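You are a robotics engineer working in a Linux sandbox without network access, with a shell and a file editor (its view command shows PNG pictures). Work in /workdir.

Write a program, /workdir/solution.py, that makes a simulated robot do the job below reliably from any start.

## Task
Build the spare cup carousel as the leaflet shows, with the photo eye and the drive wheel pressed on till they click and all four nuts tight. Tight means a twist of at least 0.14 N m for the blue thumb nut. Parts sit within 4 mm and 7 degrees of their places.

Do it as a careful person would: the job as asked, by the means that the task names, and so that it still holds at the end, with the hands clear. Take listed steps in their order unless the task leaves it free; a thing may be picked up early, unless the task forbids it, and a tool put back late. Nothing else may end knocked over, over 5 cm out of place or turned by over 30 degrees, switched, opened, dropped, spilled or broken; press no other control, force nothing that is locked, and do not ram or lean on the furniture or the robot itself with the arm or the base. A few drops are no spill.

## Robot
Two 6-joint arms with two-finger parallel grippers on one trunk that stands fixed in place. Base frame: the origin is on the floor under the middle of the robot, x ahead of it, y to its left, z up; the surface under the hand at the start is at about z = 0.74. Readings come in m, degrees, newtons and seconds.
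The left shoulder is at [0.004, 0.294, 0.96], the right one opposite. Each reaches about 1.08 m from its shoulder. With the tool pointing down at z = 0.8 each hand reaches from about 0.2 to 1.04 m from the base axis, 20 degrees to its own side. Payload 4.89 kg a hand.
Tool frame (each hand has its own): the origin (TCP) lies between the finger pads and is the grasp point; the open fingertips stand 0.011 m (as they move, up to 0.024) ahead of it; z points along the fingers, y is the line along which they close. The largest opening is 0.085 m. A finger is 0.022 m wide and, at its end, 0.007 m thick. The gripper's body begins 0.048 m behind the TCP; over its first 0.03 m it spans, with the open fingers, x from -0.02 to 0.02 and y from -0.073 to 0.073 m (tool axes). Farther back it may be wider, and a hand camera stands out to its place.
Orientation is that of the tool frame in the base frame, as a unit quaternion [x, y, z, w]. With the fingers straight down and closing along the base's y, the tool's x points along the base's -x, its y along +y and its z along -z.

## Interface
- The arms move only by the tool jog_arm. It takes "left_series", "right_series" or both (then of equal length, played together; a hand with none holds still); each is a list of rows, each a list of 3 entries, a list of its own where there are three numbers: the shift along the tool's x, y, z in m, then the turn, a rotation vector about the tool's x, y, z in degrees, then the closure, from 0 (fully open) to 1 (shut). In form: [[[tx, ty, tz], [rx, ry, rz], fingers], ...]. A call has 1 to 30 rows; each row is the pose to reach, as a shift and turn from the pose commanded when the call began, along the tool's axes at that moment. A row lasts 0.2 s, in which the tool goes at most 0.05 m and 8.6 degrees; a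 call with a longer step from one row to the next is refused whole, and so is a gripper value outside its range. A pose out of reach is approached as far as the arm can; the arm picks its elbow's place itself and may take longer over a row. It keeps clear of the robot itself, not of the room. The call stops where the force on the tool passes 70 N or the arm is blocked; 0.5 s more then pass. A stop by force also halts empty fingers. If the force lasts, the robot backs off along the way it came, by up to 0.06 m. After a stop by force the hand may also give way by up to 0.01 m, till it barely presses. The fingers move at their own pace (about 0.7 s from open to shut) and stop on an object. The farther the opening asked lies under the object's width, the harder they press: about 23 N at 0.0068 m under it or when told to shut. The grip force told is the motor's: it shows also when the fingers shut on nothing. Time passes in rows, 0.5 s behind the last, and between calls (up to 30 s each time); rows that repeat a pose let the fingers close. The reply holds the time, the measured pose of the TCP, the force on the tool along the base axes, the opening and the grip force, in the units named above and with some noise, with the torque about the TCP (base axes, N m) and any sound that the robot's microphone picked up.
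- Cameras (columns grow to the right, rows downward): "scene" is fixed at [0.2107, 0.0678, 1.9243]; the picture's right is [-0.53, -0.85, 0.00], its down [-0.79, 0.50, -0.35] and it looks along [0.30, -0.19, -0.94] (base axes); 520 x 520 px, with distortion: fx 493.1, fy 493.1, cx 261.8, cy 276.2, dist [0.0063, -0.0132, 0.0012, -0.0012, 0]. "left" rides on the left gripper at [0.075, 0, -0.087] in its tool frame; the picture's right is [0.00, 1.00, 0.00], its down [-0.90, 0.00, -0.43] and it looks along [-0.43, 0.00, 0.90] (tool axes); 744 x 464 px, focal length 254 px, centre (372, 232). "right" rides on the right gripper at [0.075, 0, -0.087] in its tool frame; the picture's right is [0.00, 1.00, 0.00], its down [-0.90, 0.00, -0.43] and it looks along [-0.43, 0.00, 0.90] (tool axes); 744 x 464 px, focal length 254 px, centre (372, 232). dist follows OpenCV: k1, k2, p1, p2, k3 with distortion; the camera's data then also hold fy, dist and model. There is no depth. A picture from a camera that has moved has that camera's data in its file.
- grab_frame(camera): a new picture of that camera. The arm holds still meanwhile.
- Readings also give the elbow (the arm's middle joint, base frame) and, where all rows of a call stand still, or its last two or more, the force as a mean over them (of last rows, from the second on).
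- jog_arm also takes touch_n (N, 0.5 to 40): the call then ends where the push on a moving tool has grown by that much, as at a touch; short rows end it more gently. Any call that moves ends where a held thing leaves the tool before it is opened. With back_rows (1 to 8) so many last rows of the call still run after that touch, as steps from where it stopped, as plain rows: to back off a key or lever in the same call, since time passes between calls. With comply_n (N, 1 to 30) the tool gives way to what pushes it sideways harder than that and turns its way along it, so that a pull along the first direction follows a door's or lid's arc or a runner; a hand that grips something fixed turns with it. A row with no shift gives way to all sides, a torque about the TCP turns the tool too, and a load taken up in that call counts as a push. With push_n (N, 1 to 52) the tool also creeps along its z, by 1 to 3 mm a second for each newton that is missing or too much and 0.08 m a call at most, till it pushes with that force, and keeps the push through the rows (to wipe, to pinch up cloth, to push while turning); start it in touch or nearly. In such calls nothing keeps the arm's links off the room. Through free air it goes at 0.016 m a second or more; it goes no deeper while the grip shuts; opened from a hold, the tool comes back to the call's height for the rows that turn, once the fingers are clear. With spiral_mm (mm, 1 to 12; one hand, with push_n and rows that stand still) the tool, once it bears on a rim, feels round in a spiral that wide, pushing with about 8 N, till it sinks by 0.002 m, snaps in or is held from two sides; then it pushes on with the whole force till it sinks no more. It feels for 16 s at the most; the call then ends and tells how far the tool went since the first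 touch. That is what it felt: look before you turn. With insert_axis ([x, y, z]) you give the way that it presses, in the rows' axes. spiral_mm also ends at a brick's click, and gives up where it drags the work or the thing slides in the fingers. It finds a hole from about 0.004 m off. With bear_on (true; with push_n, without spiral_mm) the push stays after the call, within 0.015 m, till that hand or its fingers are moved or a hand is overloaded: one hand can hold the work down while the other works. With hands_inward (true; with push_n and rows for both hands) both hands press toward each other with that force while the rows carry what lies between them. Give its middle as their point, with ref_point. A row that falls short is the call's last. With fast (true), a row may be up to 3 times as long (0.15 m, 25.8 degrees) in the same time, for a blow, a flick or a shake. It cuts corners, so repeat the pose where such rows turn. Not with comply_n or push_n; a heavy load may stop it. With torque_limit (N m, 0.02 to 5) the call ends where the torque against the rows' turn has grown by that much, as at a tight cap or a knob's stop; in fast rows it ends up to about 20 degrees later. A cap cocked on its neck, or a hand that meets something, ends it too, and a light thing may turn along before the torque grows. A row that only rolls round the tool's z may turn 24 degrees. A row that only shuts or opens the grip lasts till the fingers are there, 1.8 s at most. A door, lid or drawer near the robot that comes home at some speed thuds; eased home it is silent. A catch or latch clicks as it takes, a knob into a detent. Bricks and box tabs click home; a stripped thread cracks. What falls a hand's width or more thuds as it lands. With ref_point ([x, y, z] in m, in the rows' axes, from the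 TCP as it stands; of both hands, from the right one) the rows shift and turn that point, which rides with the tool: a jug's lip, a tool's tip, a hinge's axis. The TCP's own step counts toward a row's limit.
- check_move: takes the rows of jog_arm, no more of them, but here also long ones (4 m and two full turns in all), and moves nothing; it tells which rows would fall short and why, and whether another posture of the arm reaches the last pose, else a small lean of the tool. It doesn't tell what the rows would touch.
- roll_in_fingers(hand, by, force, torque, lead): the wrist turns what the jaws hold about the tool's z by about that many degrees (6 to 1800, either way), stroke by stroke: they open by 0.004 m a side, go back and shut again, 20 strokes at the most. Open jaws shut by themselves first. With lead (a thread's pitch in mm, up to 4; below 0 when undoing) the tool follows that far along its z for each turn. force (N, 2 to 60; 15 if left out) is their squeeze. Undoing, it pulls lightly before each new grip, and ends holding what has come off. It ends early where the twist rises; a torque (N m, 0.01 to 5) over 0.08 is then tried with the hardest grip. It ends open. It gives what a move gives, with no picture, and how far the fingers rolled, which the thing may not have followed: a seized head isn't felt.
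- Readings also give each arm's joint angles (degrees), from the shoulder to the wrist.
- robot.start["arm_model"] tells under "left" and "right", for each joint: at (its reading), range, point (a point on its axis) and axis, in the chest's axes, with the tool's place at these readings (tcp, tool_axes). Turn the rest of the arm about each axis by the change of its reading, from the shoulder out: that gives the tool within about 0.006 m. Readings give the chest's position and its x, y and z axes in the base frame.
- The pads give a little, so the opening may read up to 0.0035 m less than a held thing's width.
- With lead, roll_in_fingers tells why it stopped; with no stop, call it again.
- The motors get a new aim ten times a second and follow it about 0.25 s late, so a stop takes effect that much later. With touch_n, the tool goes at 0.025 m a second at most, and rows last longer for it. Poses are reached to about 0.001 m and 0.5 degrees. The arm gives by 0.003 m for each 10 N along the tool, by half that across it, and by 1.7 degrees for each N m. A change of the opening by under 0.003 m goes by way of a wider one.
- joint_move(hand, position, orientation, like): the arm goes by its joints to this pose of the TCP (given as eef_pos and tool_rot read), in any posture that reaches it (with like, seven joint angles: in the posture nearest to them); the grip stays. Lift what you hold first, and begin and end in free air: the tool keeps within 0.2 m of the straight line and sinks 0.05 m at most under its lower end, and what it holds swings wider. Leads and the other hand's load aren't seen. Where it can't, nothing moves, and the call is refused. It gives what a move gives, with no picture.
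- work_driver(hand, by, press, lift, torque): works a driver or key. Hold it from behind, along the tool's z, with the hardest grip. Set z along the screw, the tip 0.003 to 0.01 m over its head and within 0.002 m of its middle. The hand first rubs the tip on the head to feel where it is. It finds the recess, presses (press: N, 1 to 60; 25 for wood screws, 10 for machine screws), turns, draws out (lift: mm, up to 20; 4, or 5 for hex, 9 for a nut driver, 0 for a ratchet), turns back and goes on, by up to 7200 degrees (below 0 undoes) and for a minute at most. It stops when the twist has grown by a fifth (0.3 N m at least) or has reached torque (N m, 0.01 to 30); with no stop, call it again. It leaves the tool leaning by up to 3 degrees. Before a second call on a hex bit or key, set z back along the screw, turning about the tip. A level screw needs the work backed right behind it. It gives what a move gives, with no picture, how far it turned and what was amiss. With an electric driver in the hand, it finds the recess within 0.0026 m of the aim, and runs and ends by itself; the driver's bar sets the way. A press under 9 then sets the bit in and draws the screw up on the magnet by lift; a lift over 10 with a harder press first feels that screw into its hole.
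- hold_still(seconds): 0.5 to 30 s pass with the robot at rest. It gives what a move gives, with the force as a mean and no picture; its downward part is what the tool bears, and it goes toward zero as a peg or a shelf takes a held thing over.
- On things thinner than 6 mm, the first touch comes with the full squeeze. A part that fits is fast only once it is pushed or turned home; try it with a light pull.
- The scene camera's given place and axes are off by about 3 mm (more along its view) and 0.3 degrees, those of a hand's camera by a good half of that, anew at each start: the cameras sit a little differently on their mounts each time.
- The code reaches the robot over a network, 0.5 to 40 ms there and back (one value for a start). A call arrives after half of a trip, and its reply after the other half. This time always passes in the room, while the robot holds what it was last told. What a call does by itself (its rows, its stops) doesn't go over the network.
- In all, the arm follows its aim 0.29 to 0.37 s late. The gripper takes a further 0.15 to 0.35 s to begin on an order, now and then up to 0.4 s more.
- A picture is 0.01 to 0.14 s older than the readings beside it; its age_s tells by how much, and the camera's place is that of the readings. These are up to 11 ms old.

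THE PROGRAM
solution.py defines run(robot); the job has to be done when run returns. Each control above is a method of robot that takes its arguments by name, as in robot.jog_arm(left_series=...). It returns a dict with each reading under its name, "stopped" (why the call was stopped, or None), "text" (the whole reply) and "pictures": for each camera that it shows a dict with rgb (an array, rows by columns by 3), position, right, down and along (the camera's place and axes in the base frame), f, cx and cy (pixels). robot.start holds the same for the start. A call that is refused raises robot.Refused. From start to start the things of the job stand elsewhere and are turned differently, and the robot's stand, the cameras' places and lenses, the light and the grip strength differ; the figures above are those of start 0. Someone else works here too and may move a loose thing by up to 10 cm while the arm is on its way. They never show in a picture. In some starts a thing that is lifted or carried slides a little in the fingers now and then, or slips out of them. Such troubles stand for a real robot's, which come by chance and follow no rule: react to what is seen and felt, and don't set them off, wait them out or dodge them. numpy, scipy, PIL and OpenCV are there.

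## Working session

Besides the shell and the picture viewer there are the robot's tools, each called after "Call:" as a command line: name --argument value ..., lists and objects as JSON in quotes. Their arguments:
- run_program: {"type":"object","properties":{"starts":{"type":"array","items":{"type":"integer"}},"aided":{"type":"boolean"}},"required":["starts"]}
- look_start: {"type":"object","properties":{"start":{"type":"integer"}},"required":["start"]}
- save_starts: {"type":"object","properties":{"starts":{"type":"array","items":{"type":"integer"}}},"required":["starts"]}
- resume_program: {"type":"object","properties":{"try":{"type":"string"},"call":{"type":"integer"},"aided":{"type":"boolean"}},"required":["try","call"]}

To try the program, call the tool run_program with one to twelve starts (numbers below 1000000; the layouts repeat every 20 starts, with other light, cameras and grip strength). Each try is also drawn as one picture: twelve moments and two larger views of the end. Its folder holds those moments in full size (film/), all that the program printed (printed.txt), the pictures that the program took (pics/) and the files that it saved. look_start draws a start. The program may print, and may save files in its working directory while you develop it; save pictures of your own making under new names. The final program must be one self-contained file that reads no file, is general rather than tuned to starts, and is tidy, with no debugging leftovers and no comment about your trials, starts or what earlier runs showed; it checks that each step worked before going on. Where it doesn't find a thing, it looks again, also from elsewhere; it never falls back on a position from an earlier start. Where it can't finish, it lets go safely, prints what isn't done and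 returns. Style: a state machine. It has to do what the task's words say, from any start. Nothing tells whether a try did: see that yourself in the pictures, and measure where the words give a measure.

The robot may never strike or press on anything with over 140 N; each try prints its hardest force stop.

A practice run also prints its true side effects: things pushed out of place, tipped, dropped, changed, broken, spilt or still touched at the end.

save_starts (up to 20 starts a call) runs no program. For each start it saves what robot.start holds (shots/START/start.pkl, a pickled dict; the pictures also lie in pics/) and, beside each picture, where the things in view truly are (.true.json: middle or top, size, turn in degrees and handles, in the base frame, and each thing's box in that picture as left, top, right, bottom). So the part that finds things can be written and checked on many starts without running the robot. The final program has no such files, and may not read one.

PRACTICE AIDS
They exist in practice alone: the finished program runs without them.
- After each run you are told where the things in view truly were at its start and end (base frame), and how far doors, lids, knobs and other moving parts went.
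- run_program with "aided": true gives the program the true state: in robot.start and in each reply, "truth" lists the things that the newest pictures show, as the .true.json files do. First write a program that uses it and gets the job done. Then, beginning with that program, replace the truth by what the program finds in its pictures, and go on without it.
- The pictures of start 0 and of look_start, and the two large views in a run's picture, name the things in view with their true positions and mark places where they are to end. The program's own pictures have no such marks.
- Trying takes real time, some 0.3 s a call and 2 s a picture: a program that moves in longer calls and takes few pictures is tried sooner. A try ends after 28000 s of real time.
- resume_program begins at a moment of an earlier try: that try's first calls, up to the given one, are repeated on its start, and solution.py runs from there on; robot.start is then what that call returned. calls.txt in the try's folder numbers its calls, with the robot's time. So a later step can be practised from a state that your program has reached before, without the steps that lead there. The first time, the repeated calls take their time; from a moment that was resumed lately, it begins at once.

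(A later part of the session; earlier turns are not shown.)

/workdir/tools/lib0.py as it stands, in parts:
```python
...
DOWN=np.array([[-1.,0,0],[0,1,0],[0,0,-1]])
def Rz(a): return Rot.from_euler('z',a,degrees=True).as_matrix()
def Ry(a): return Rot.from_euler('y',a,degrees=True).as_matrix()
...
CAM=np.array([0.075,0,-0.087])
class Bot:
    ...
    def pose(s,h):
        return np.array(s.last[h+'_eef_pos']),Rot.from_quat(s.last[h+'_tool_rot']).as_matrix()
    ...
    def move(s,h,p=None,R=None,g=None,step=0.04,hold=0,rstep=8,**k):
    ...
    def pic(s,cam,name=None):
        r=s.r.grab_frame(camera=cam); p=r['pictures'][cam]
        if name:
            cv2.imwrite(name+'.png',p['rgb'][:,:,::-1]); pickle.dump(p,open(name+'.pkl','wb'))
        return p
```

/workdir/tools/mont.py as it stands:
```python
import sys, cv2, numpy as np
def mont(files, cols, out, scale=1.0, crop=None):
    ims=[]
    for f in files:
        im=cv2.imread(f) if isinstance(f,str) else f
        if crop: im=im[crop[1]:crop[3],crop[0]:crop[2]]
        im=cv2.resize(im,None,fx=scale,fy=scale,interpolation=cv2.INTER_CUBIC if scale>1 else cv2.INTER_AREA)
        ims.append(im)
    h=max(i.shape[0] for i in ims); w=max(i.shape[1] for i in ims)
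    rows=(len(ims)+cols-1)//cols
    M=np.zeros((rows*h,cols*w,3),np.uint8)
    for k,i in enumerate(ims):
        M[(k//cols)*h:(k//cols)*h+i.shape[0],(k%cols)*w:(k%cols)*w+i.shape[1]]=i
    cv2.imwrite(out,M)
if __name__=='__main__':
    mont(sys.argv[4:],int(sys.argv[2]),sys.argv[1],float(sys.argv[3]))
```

```bash
cd /workdir; ls -R runs/002_start0; head -c 2500 runs/002_start0/printed.txt; cat runs/002_start0/calls.txt
```

```text
runs/002_start0:
calls.txt
film
film.png
leaf0.pkl
leaf0.png
pics
printed.txt
solution.py

runs/002_start0/film:
00_0s.png
01_0s.png
02_0s.png
03_0s.png
04_0s.png
05_0s.png
06_2s.png
07_2s.png
08_2s.png
09_2s.png
10_2s.png
11_2s.png

runs/002_start0/pics:
000_left.json
000_left.png
000_right.json
000_right.png
000_scene.json
000_scene.png
002_left.json
002_left.png
['Refused', 'start']
time_s: 2.1
left_eef_pos: [0.7702, 0.0574, 1.0219]
left_tool_rot: [0.0, 0.966, 0.0, 0.259]
left_ft_force: [0.4, 0.0, -0.2]
left_ft_torque: [-0.01, 0.04, -0.01]
left_grip_width: 0.0852
left_gripper_force: 0.0
left_joint angles: [20.5, 31.7, 0.0, 78.7, 138.9, 100.1, 17.9]
left_elbow: [0.2686, 0.3347, 1.3173]
right_eef_pos: [0.5557, -0.4446, 1.0475]
right_tool_rot: [0.0, 1.0, 0.0, 0.0]
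right_ft_force: [0.8, -0.5, 0.3]
right_ft_torque: [0.02, 0.01, 0.02]
right_grip_width: 0.0851
right_gripper_force: 0.0
right_joint angles: [-18.5, -0.3, 0.0, 104.4, 104.1, 90.0, -18.5]
right_elbow: [0.0571, -0.4094, 1.3836]
left joints allow a turn about the tool's z of: [190.0, -150.0]
chest position: [0.0, -0.0002, 0.9602]
chest axes: [[1.0, 0.0, 0.0], [0.0, 1.0, 0.0], [0.0, 0.0, 1.0]]
dict_keys(['stopped', 'text', 'time_s', 'left_eef_pos', 'left_tool_rot', 'left_ft_force', 'left_ft_torque', 'left_grip_width', 'left_gripper_force', 'left_joint angles', 'left_elbow', 'right_eef_pos', 'right_tool_rot', 'right_ft_force', 'right_ft_torque', 'right_grip_width', 'right_gripper_force', 'right_joint angles', 'right_elbow', "left joints allow a turn about the tool's z of", 'chest position', 'chest axes', 'truth', 'pictures']) dict_keys([])
[{'name': 'yellow ball roller', 'centre': [0.77, -0.52, 0.76], 'size': [0.024, 0.024, 0.04], 'yaw': -32.0, 'tilt': 0, 'foot_top_z': [0.74, 0.78]}, {'name': 'yellow ball roller', 'centre': [0.543, -0.446, 0.76], 'size': [0.024, 0.024, 0.04], 'yaw': -40.0, 'tilt': 0, 'foot_top_z': [0.74, 0.78]}, {'name': 'yellow ball roller', 'centre': [0.591, -0.407, 0.76], 'size': [0.024, 0.024, 0.04], 'yaw': -104.0, 'tilt': 0, 'foot_top_z': [0.74, 0.78]}, {'name': 'yellow ball roller', 'centre': [0.486, -0.311, 0.76], 'size': [0.024, 0.024, 0.04], 'yaw': 32.0, 'tilt': 0, 'foot_top_z': [0.74, 0.78]}, {'name': 'yellow ball roller', 'centre': [0.493, -0.46, 0.76], 'size': [0.024, 0.024, 0.04], 'yaw': 49.0, 'tilt': 0, 'foot_top_z': [0.74, 0.78]}, {'name': 'yellow ball roller', 'centre': [0.6, -0.234, 0.76], 'size': [0.024, 0.024, 0.04], 'yaw': -49.0, 'tilt': 0, 'foot_top_z': [0.74, 0.78]}, {'name': 'ball bearing', 'centre': [0.528, -0.231, 0.747], 'size': [0.047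, 0.047, 0.014], 'yaw': 123.0, 'tilt': 0, 'foot_top_z': [0.74, 0.754]}, {'name': 'green gear motor', 'centre': [0.473, -0.07, 0.757], 'size': [0.06, 0.036, 0.034], 'yaw': 100.0, 'tilt': 0, 'foot_top_z': [0.74, 0.774]}, {'name': 'carousel deck', 'centre': [0.645, 0.361, 0.758], 'size': [0.2721 2.1 s jog_arm
2 2.1 s grab_frame
```

View /workdir/runs/002_start0/film.png

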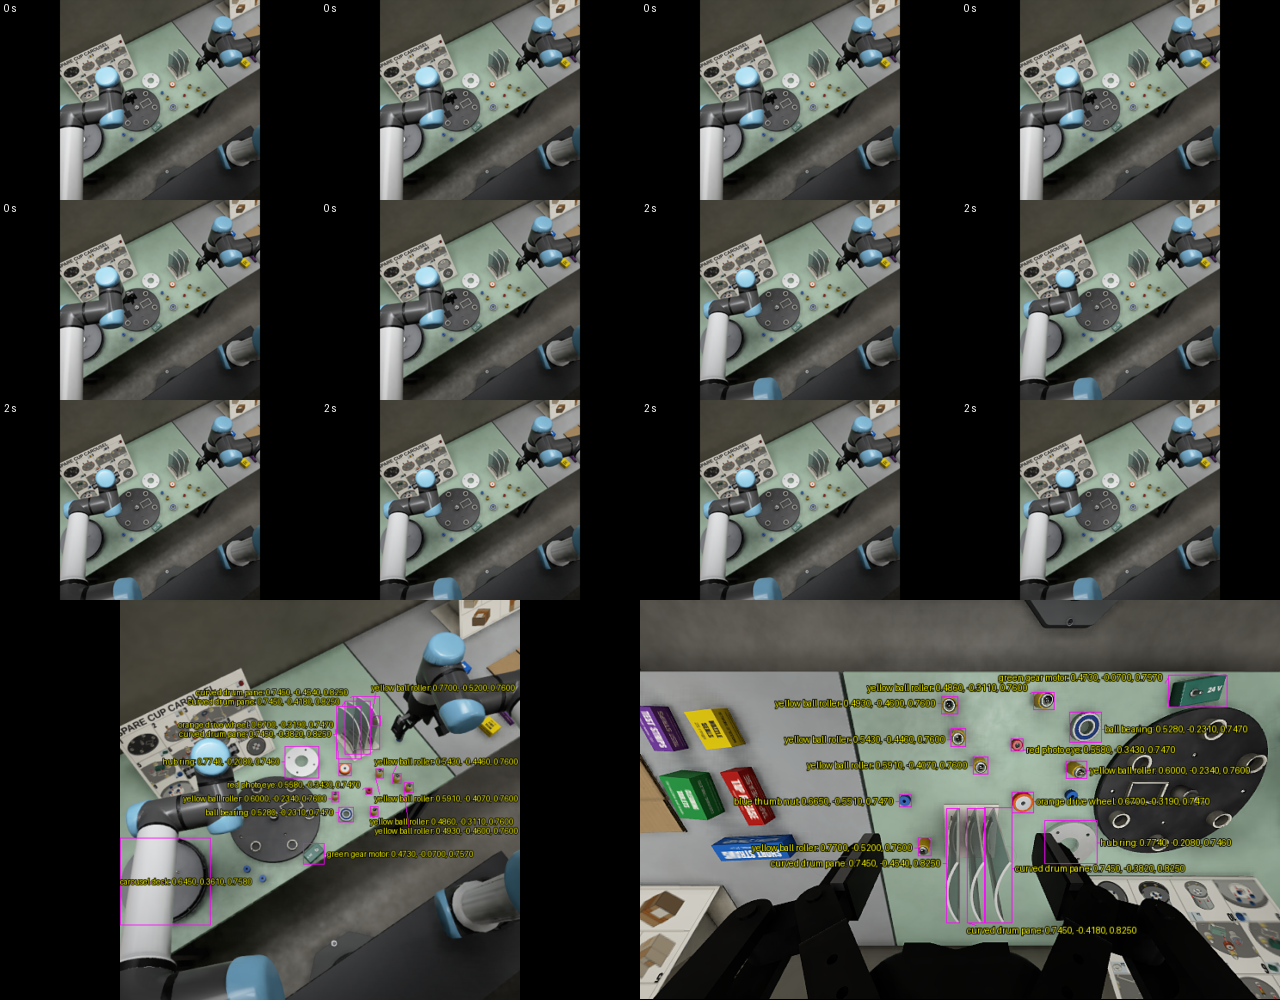

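View /workdir/runs/002_start0/leaf0.png

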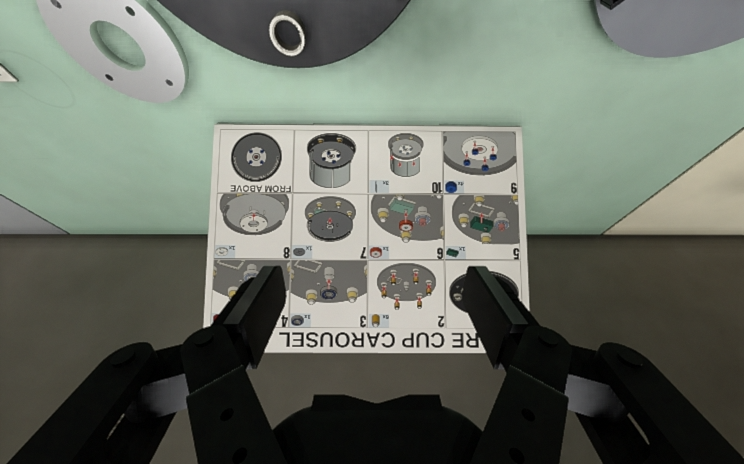

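```bash
cd /workdir; cat tools/lib0.py > solution.py; cat >> solution.py <<'E'
def run(robot):
    b=Bot(robot)
    R=Ry(-34)@DOWN
    n=np.array([-0.863,0,0.506]); u=np.array([0.506,0,0.863]); o=np.array([0.864,0.056,0.74])
    b.move('left',np.array([0.66,0.056,1.06])-R@CAM,R)
    for i,v in enumerate([0.27,0.18,0.09]):
        for j,y in enumerate([0.1,-0.1] if i%2==0 else [-0.1,0.1]):
            b.move('left',o+u*v+n*0.145+[0,y,0]-R@CAM,R,g=0,touch_n=5)
            b.pic('left',f'leaf_{i}_{0 if y>0 else 1}')
    b.move('left',np.array([0.66,0.056,1.06])-R@CAM,R)
E
```

```text
(no output)
```

Call:
run_program --starts '[0]'

```text
start 0: the program ran to its end; ended at 47 s after 14 calls; force stops 0; side effects: none; picture: runs/003_start0/film.png
truly, at the start (base frame, m): yellow ball roller middle [0.77, -0.52, 0.76], turned -32.0 degrees; yellow ball roller middle [0.543, -0.446, 0.76], turned -40.0 degrees; yellow ball roller middle [0.591, -0.407, 0.76], turned -104.0 degrees; yellow ball roller middle [0.486, -0.311, 0.76], turned 32.0 degrees; yellow ball roller middle [0.493, -0.46, 0.76], turned 49.0 degrees; yellow ball roller middle [0.6, -0.234, 0.76], turned -49.0 degrees; ball bearing middle [0.528, -0.231, 0.747], turned 123.0 degrees; green gear motor middle [0.473, -0.07, 0.757], turned 100.0 degrees; carousel deck middle [0.645, 0.361, 0.758], turned 133.0 degrees; hub ring middle [0.774, -0.208, 0.746], turned 85.0 degrees; curved drum pane middle [0.745, -0.382, 0.825], turned 0.0 degrees; curved drum pane middle [0.745, -0.418, 0.825], turned 0.0 degrees; curved drum pane middle [0.745, -0.454, 0.825], turned 0.0 degrees; red photo eye middle [0.558, -0.343, 0.747], turned 66.0 degrees; orange drive wheel middle [0.67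, -0.319, 0.747], turned -106.0 degrees; blue thumb nut middle [0.665, -0.551, 0.747], turned 147.0 degrees
truly, at the end (base frame, m): yellow ball roller middle [0.77, -0.52, 0.76], turned -32.0 degrees; yellow ball roller middle [0.543, -0.446, 0.76], turned -40.0 degrees; yellow ball roller middle [0.591, -0.407, 0.76], turned -104.0 degrees; yellow ball roller middle [0.486, -0.311, 0.76], turned 32.0 degrees; yellow ball roller middle [0.493, -0.46, 0.76], turned 49.0 degrees; yellow ball roller middle [0.6, -0.234, 0.76], turned -49.0 degrees; ball bearing middle [0.528, -0.231, 0.747], turned 123.0 degrees; green gear motor middle [0.473, -0.07, 0.757], turned 100.0 degrees; carousel deck middle [0.645, 0.361, 0.758], turned 133.0 degrees; hub ring middle [0.774, -0.208, 0.746], turned 85.0 degrees; curved drum pane middle [0.745, -0.382, 0.825], turned 0.0 degrees; curved drum pane middle [0.745, -0.418, 0.825], turned 0.0 degrees; curved drum pane middle [0.745, -0.454, 0.825], turned 0.0 degrees; red photo eye middle [0.558, -0.343, 0.747], turned 66.0 degrees; orange drive wheel middle [0.67, -0.319, 0.747], turned -106.0 degrees; blue thumb nut middle [0.665, -0.551, 0.747], turned 147.0 degrees
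```

```bash
cd /workdir; python3 - <<'E'
import cv2,numpy as np
for i in range(3):
    ims=[]
    for j in range(2):
        im=cv2.imread(f'runs/003_start0/leaf_{i}_{j}.png')[::-1,::-1]
        im=im[190:410,160:584]
        ims.append(cv2.resize(im,None,fx=3.5,fy=3.5,interpolation=cv2.INTER_LANCZOS4))
    cv2.imwrite(f'view/leaf{i}.png',np.vstack(ims))
E
```

```text
(no output)
```

View /workdir/view/leaf0.png

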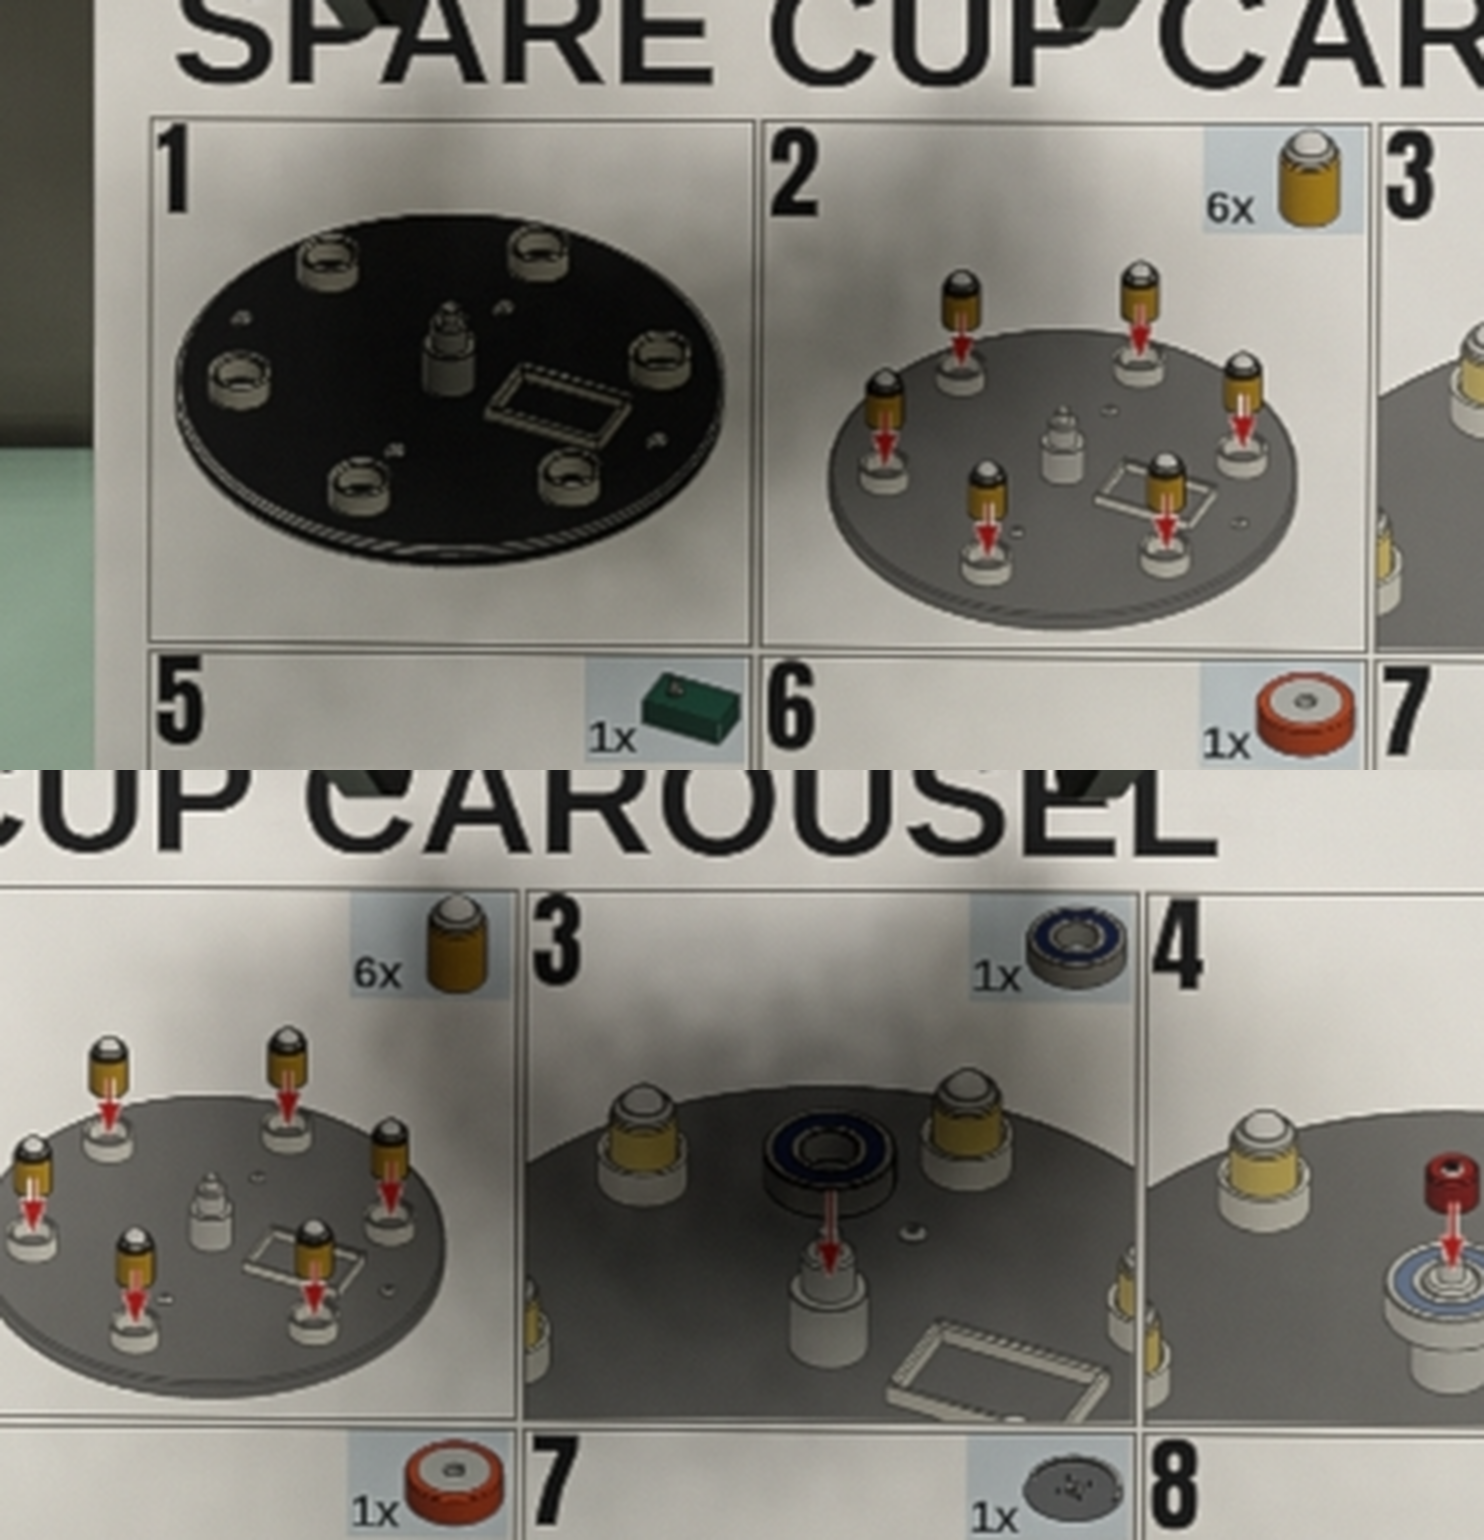

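View /workdir/view/leaf1.png

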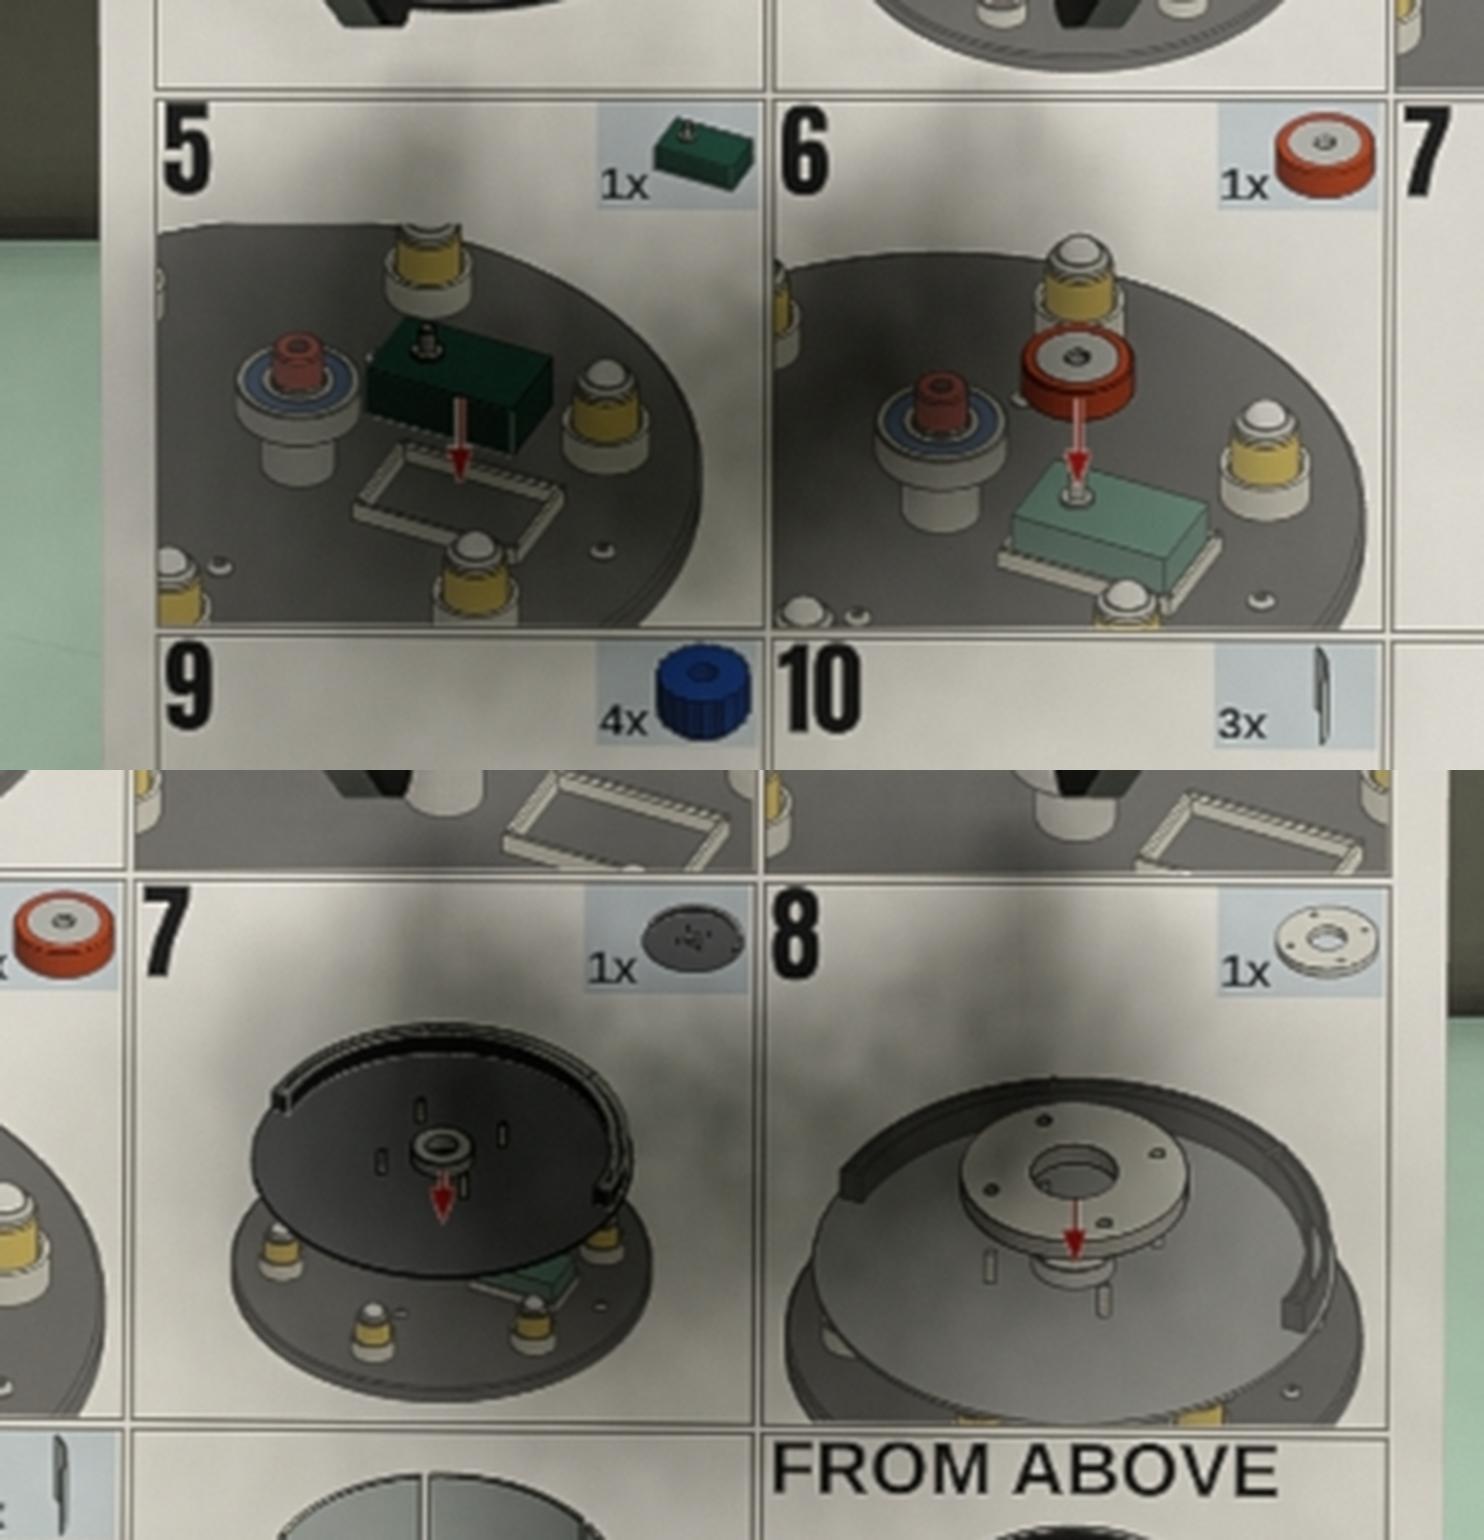

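View /workdir/view/leaf2.png

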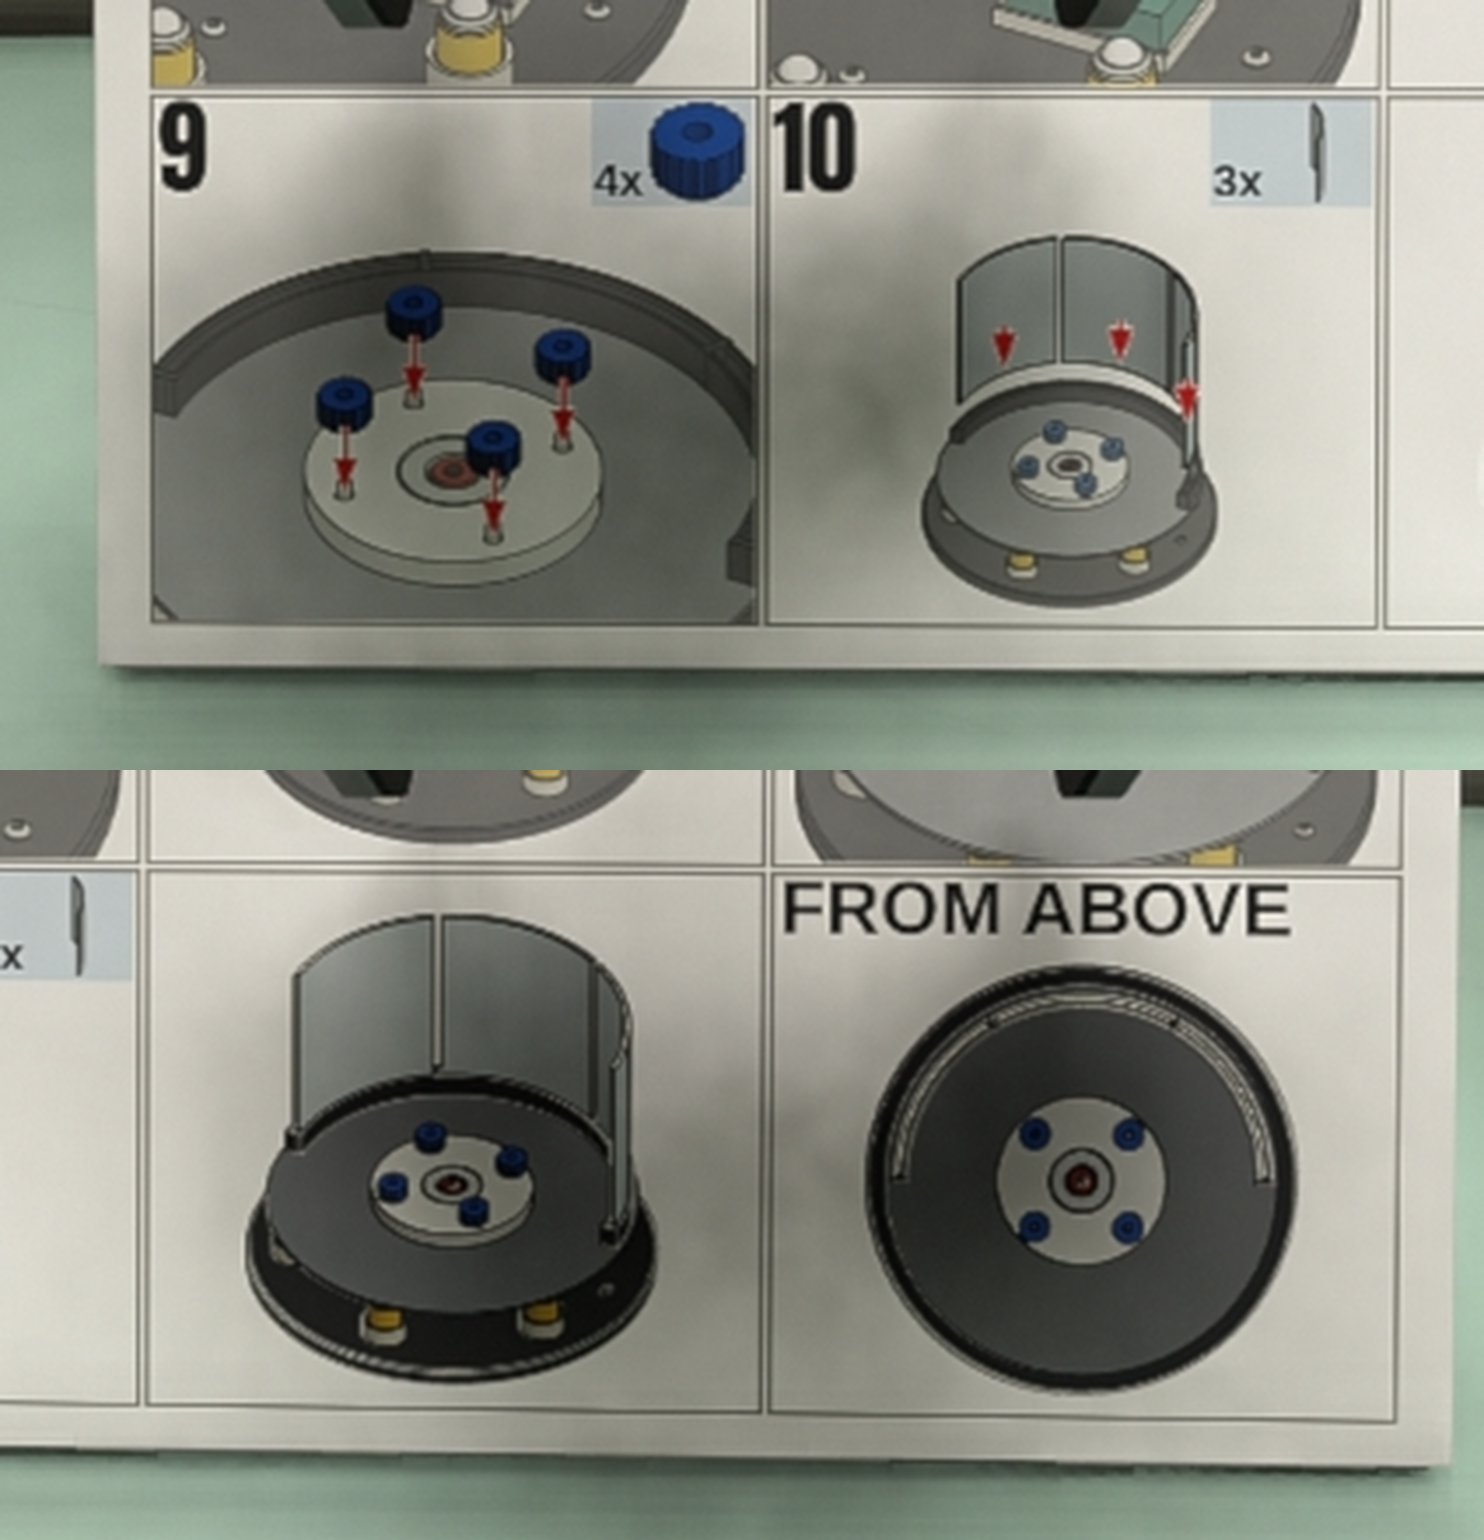

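```bash
cd /workdir; cat tools/lib0.py > solution.py; cat >> solution.py <<'E'
ALONG=np.array([-0.4289,0,0.9034])
def view(b,h,target,dist,tilt,yaw,name,aim=0.0):
    R=Rz(yaw)@Ry(-tilt)@DOWN
    a=R@(Ry(aim)@ALONG)
    p=np.array(target)-a*dist-R@CAM
    b.move(h,p,R,g=0)
    print(name,np.round(p,3),np.round(b.pose(h)[0]-p,4))
    b.pic(h,name)
def run(robot):
    b=Bot(robot)
    c=np.array([0.637,-0.028,0.76])
    view(b,'left',c,0.26,-25,0,'base_top',8)
    view(b,'left',c,0.20,0,0,'base_a',8)
    view(b,'left',c,0.20,0,90,'base_b',8)
    view(b,'left',c,0.20,0,-90,'base_c',8)
    view(b,'left',c+[0,0,0.0],0.19,35,0,'base_side',18)
    b.move('left',[0.6,0.2,0.95],DOWN)
    c=np.array([0.645,0.361,0.76])
    view(b,'left',c,0.26,-25,0,'deck_top',8)
    view(b,'left',c,0.19,0,0,'deck_a',8)
    view(b,'left',c,0.19,0,-90,'deck_b',8)
    view(b,'left',c,0.19,0,90,'deck_c',8)
    view(b,'left',c,0.19,35,0,'deck_side',18)
    view(b,'left',c+[-0.1,0,0],0.17,55,0,'deck_side2',20)
    b.move('left',[0.6,0.3,1.05],DOWN)
    view(b,'right',[0.56,-0.34,0.75],0.165,0,0,'eye_a',8)
    view(b,'right',[0.528,-0.23,0.75],0.165,0,0,'bear_a',8)
    view(b,'right',[0.473,-0.07,0.75],0.165,0,0,'motor_a',8)
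    view(b,'right',[0.67,-0.27,0.75],0.165,0,0,'wheel_a',8)
    view(b,'right',[0.774,-0.208,0.75],0.175,0,0,'ring_a',8)
    b.move('right',[0.6,-0.25,1.0],DOWN)
    view(b,'right',[0.745,-0.418,0.905],0.175,0,0,'pane_a',8)
    view(b,'right',[0.745,-0.418,0.905],0.175,-25,0,'pane_top',8)
    view(b,'right',[0.745,-0.418,0.905],0.175,0,90,'pane_b',8)
    b.move('right',[0.55,-0.4,1.0],DOWN)
    view(b,'right',[0.7,-0.418,0.77],0.22,35,0,'rack_side',18)
E
```

```text
(no output)
```

Call:
run_program --starts '[0]'

```text
start 0: the program ran to its end; ended at 58 s after 44 calls; force stops 0; side effects: none; picture: runs/004_start0/film.png
truly, at the start (base frame, m): yellow ball roller middle [0.77, -0.52, 0.76], turned -32.0 degrees; yellow ball roller middle [0.543, -0.446, 0.76], turned -40.0 degrees; yellow ball roller middle [0.591, -0.407, 0.76], turned -104.0 degrees; yellow ball roller middle [0.486, -0.311, 0.76], turned 32.0 degrees; yellow ball roller middle [0.493, -0.46, 0.76], turned 49.0 degrees; yellow ball roller middle [0.6, -0.234, 0.76], turned -49.0 degrees; ball bearing middle [0.528, -0.231, 0.747], turned 123.0 degrees; green gear motor middle [0.473, -0.07, 0.757], turned 100.0 degrees; carousel deck middle [0.645, 0.361, 0.758], turned 133.0 degrees; hub ring middle [0.774, -0.208, 0.746], turned 85.0 degrees; curved drum pane middle [0.745, -0.382, 0.825], turned 0.0 degrees; curved drum pane middle [0.745, -0.418, 0.825], turned 0.0 degrees; curved drum pane middle [0.745, -0.454, 0.825], turned 0.0 degrees; red photo eye middle [0.558, -0.343, 0.747], turned 66.0 degrees; orange drive wheel middle [0.67, -0.319, 0.747], turned -106.0 degrees; blue thumb nut middle [0.665, -0.551, 0.747], turned 147.0 degrees
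truly, at the end (base frame, m): yellow ball roller middle [0.77, -0.52, 0.76], turned -32.0 degrees; yellow ball roller middle [0.543, -0.446, 0.76], turned -40.0 degrees; yellow ball roller middle [0.591, -0.407, 0.76], turned -104.0 degrees; yellow ball roller middle [0.486, -0.311, 0.76], turned 32.0 degrees; yellow ball roller middle [0.493, -0.46, 0.76], turned 49.0 degrees; yellow ball roller middle [0.524, -0.17, 0.76], turned -45.0 degrees; ball bearing middle [0.528, -0.231, 0.747], turned 123.0 degrees; green gear motor middle [0.473, -0.07, 0.757], turned 100.0 degrees; carousel deck middle [0.645, 0.361, 0.758], turned 133.0 degrees; hub ring middle [0.774, -0.208, 0.746], turned 85.0 degrees; curved drum pane middle [0.745, -0.382, 0.825], turned 0.0 degrees; curved drum pane middle [0.745, -0.418, 0.825], turned 0.0 degrees; curved drum pane middle [0.745, -0.454, 0.825], turned 0.0 degrees; red photo eye middle [0.558, -0.343, 0.747], turned 66.0 degrees; orange drive wheel middle [0.67, -0.319, 0.747], turned -106.0 degrees; blue thumb nut middle [0.665, -0.551, 0.747], turned 147.0 degrees
base_top [ 0.703 -0.028  0.907] [ 0.0018  0.0008 -0.0005]
base_a [ 0.652 -0.028  0.864] [-0.0018 -0.0012  0.0014]
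base_b [ 0.637 -0.013  0.864] [ 0.0006  0.0006 -0.0013]
base_c [ 0.637 -0.043  0.864] [ 0.0005  0.021  -0.0009]
base_side [ 0.62  -0.028  0.872] [0.0005 0.0014 0.0002]
deck_top [0.711 0.361 0.907] [ 0.0036 -0.0011 -0.0007]
deck_a [0.663 0.361 0.854] [-0.002  -0.0007 -0.0014]
deck_b [0.645 0.343 0.854] [0.     0.0003 0.0001]
deck_c [0.645 0.379 0.854] [-0.0004  0.0008  0.0001]
deck_side [0.628 0.361 0.872] [-0.     -0.0007  0.0007]
deck_side2 [0.511 0.361 0.856] [0.0007 0.0015 0.0007]
eye_a [ 0.586 -0.34   0.82 ] [0.     0.0023 0.002 ]
bear_a [ 0.554 -0.23   0.82 ] [-0.0014 -0.0022 -0.0012]
motor_a [ 0.499 -0.07   0.82 ] [-0.0002 -0.0009 -0.002 ]
wheel_a [ 0.696 -0.27   0.82 ] [ 0.0026  0.0001 -0.0008]
ring_a [ 0.797 -0.208  0.83 ] [-0.0001  0.0011  0.0011]
pane_a [ 0.768 -0.418  0.985] [ 0.0004 -0.0016 -0.0046]
pane_top [ 0.799 -0.418  0.968] [0.0005 0.0008 0.0015]
pane_b [ 0.745 -0.395  0.985] [ 0.0004  0.0002 -0.0005]
rack_side [ 0.663 -0.418  0.904] [-0.0015  0.0023  0.0018]
```

```bash
cd /workdir/runs/004_start0; python3 ../../tools/mont.py ../../view/a.png 2 1.3 base_top.png base_a.png base_b.png base_side.png;  python3 ../../tools/mont.py ../../view/b.png 2 1.3 deck_top.png deck_a.png deck_b.png deck_c.png deck_side.png deck_side2.png; python3 ../../tools/mont.py ../../view/c.png 2 1.3 eye_a.png motor_a.png wheel_a.png ring_a.png; python3 ../../tools/mont.py ../../view/d.png 2 1.3 pane_a.png pane_top.png pane_b.png rack_side.png
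```

```text
(no output)
```

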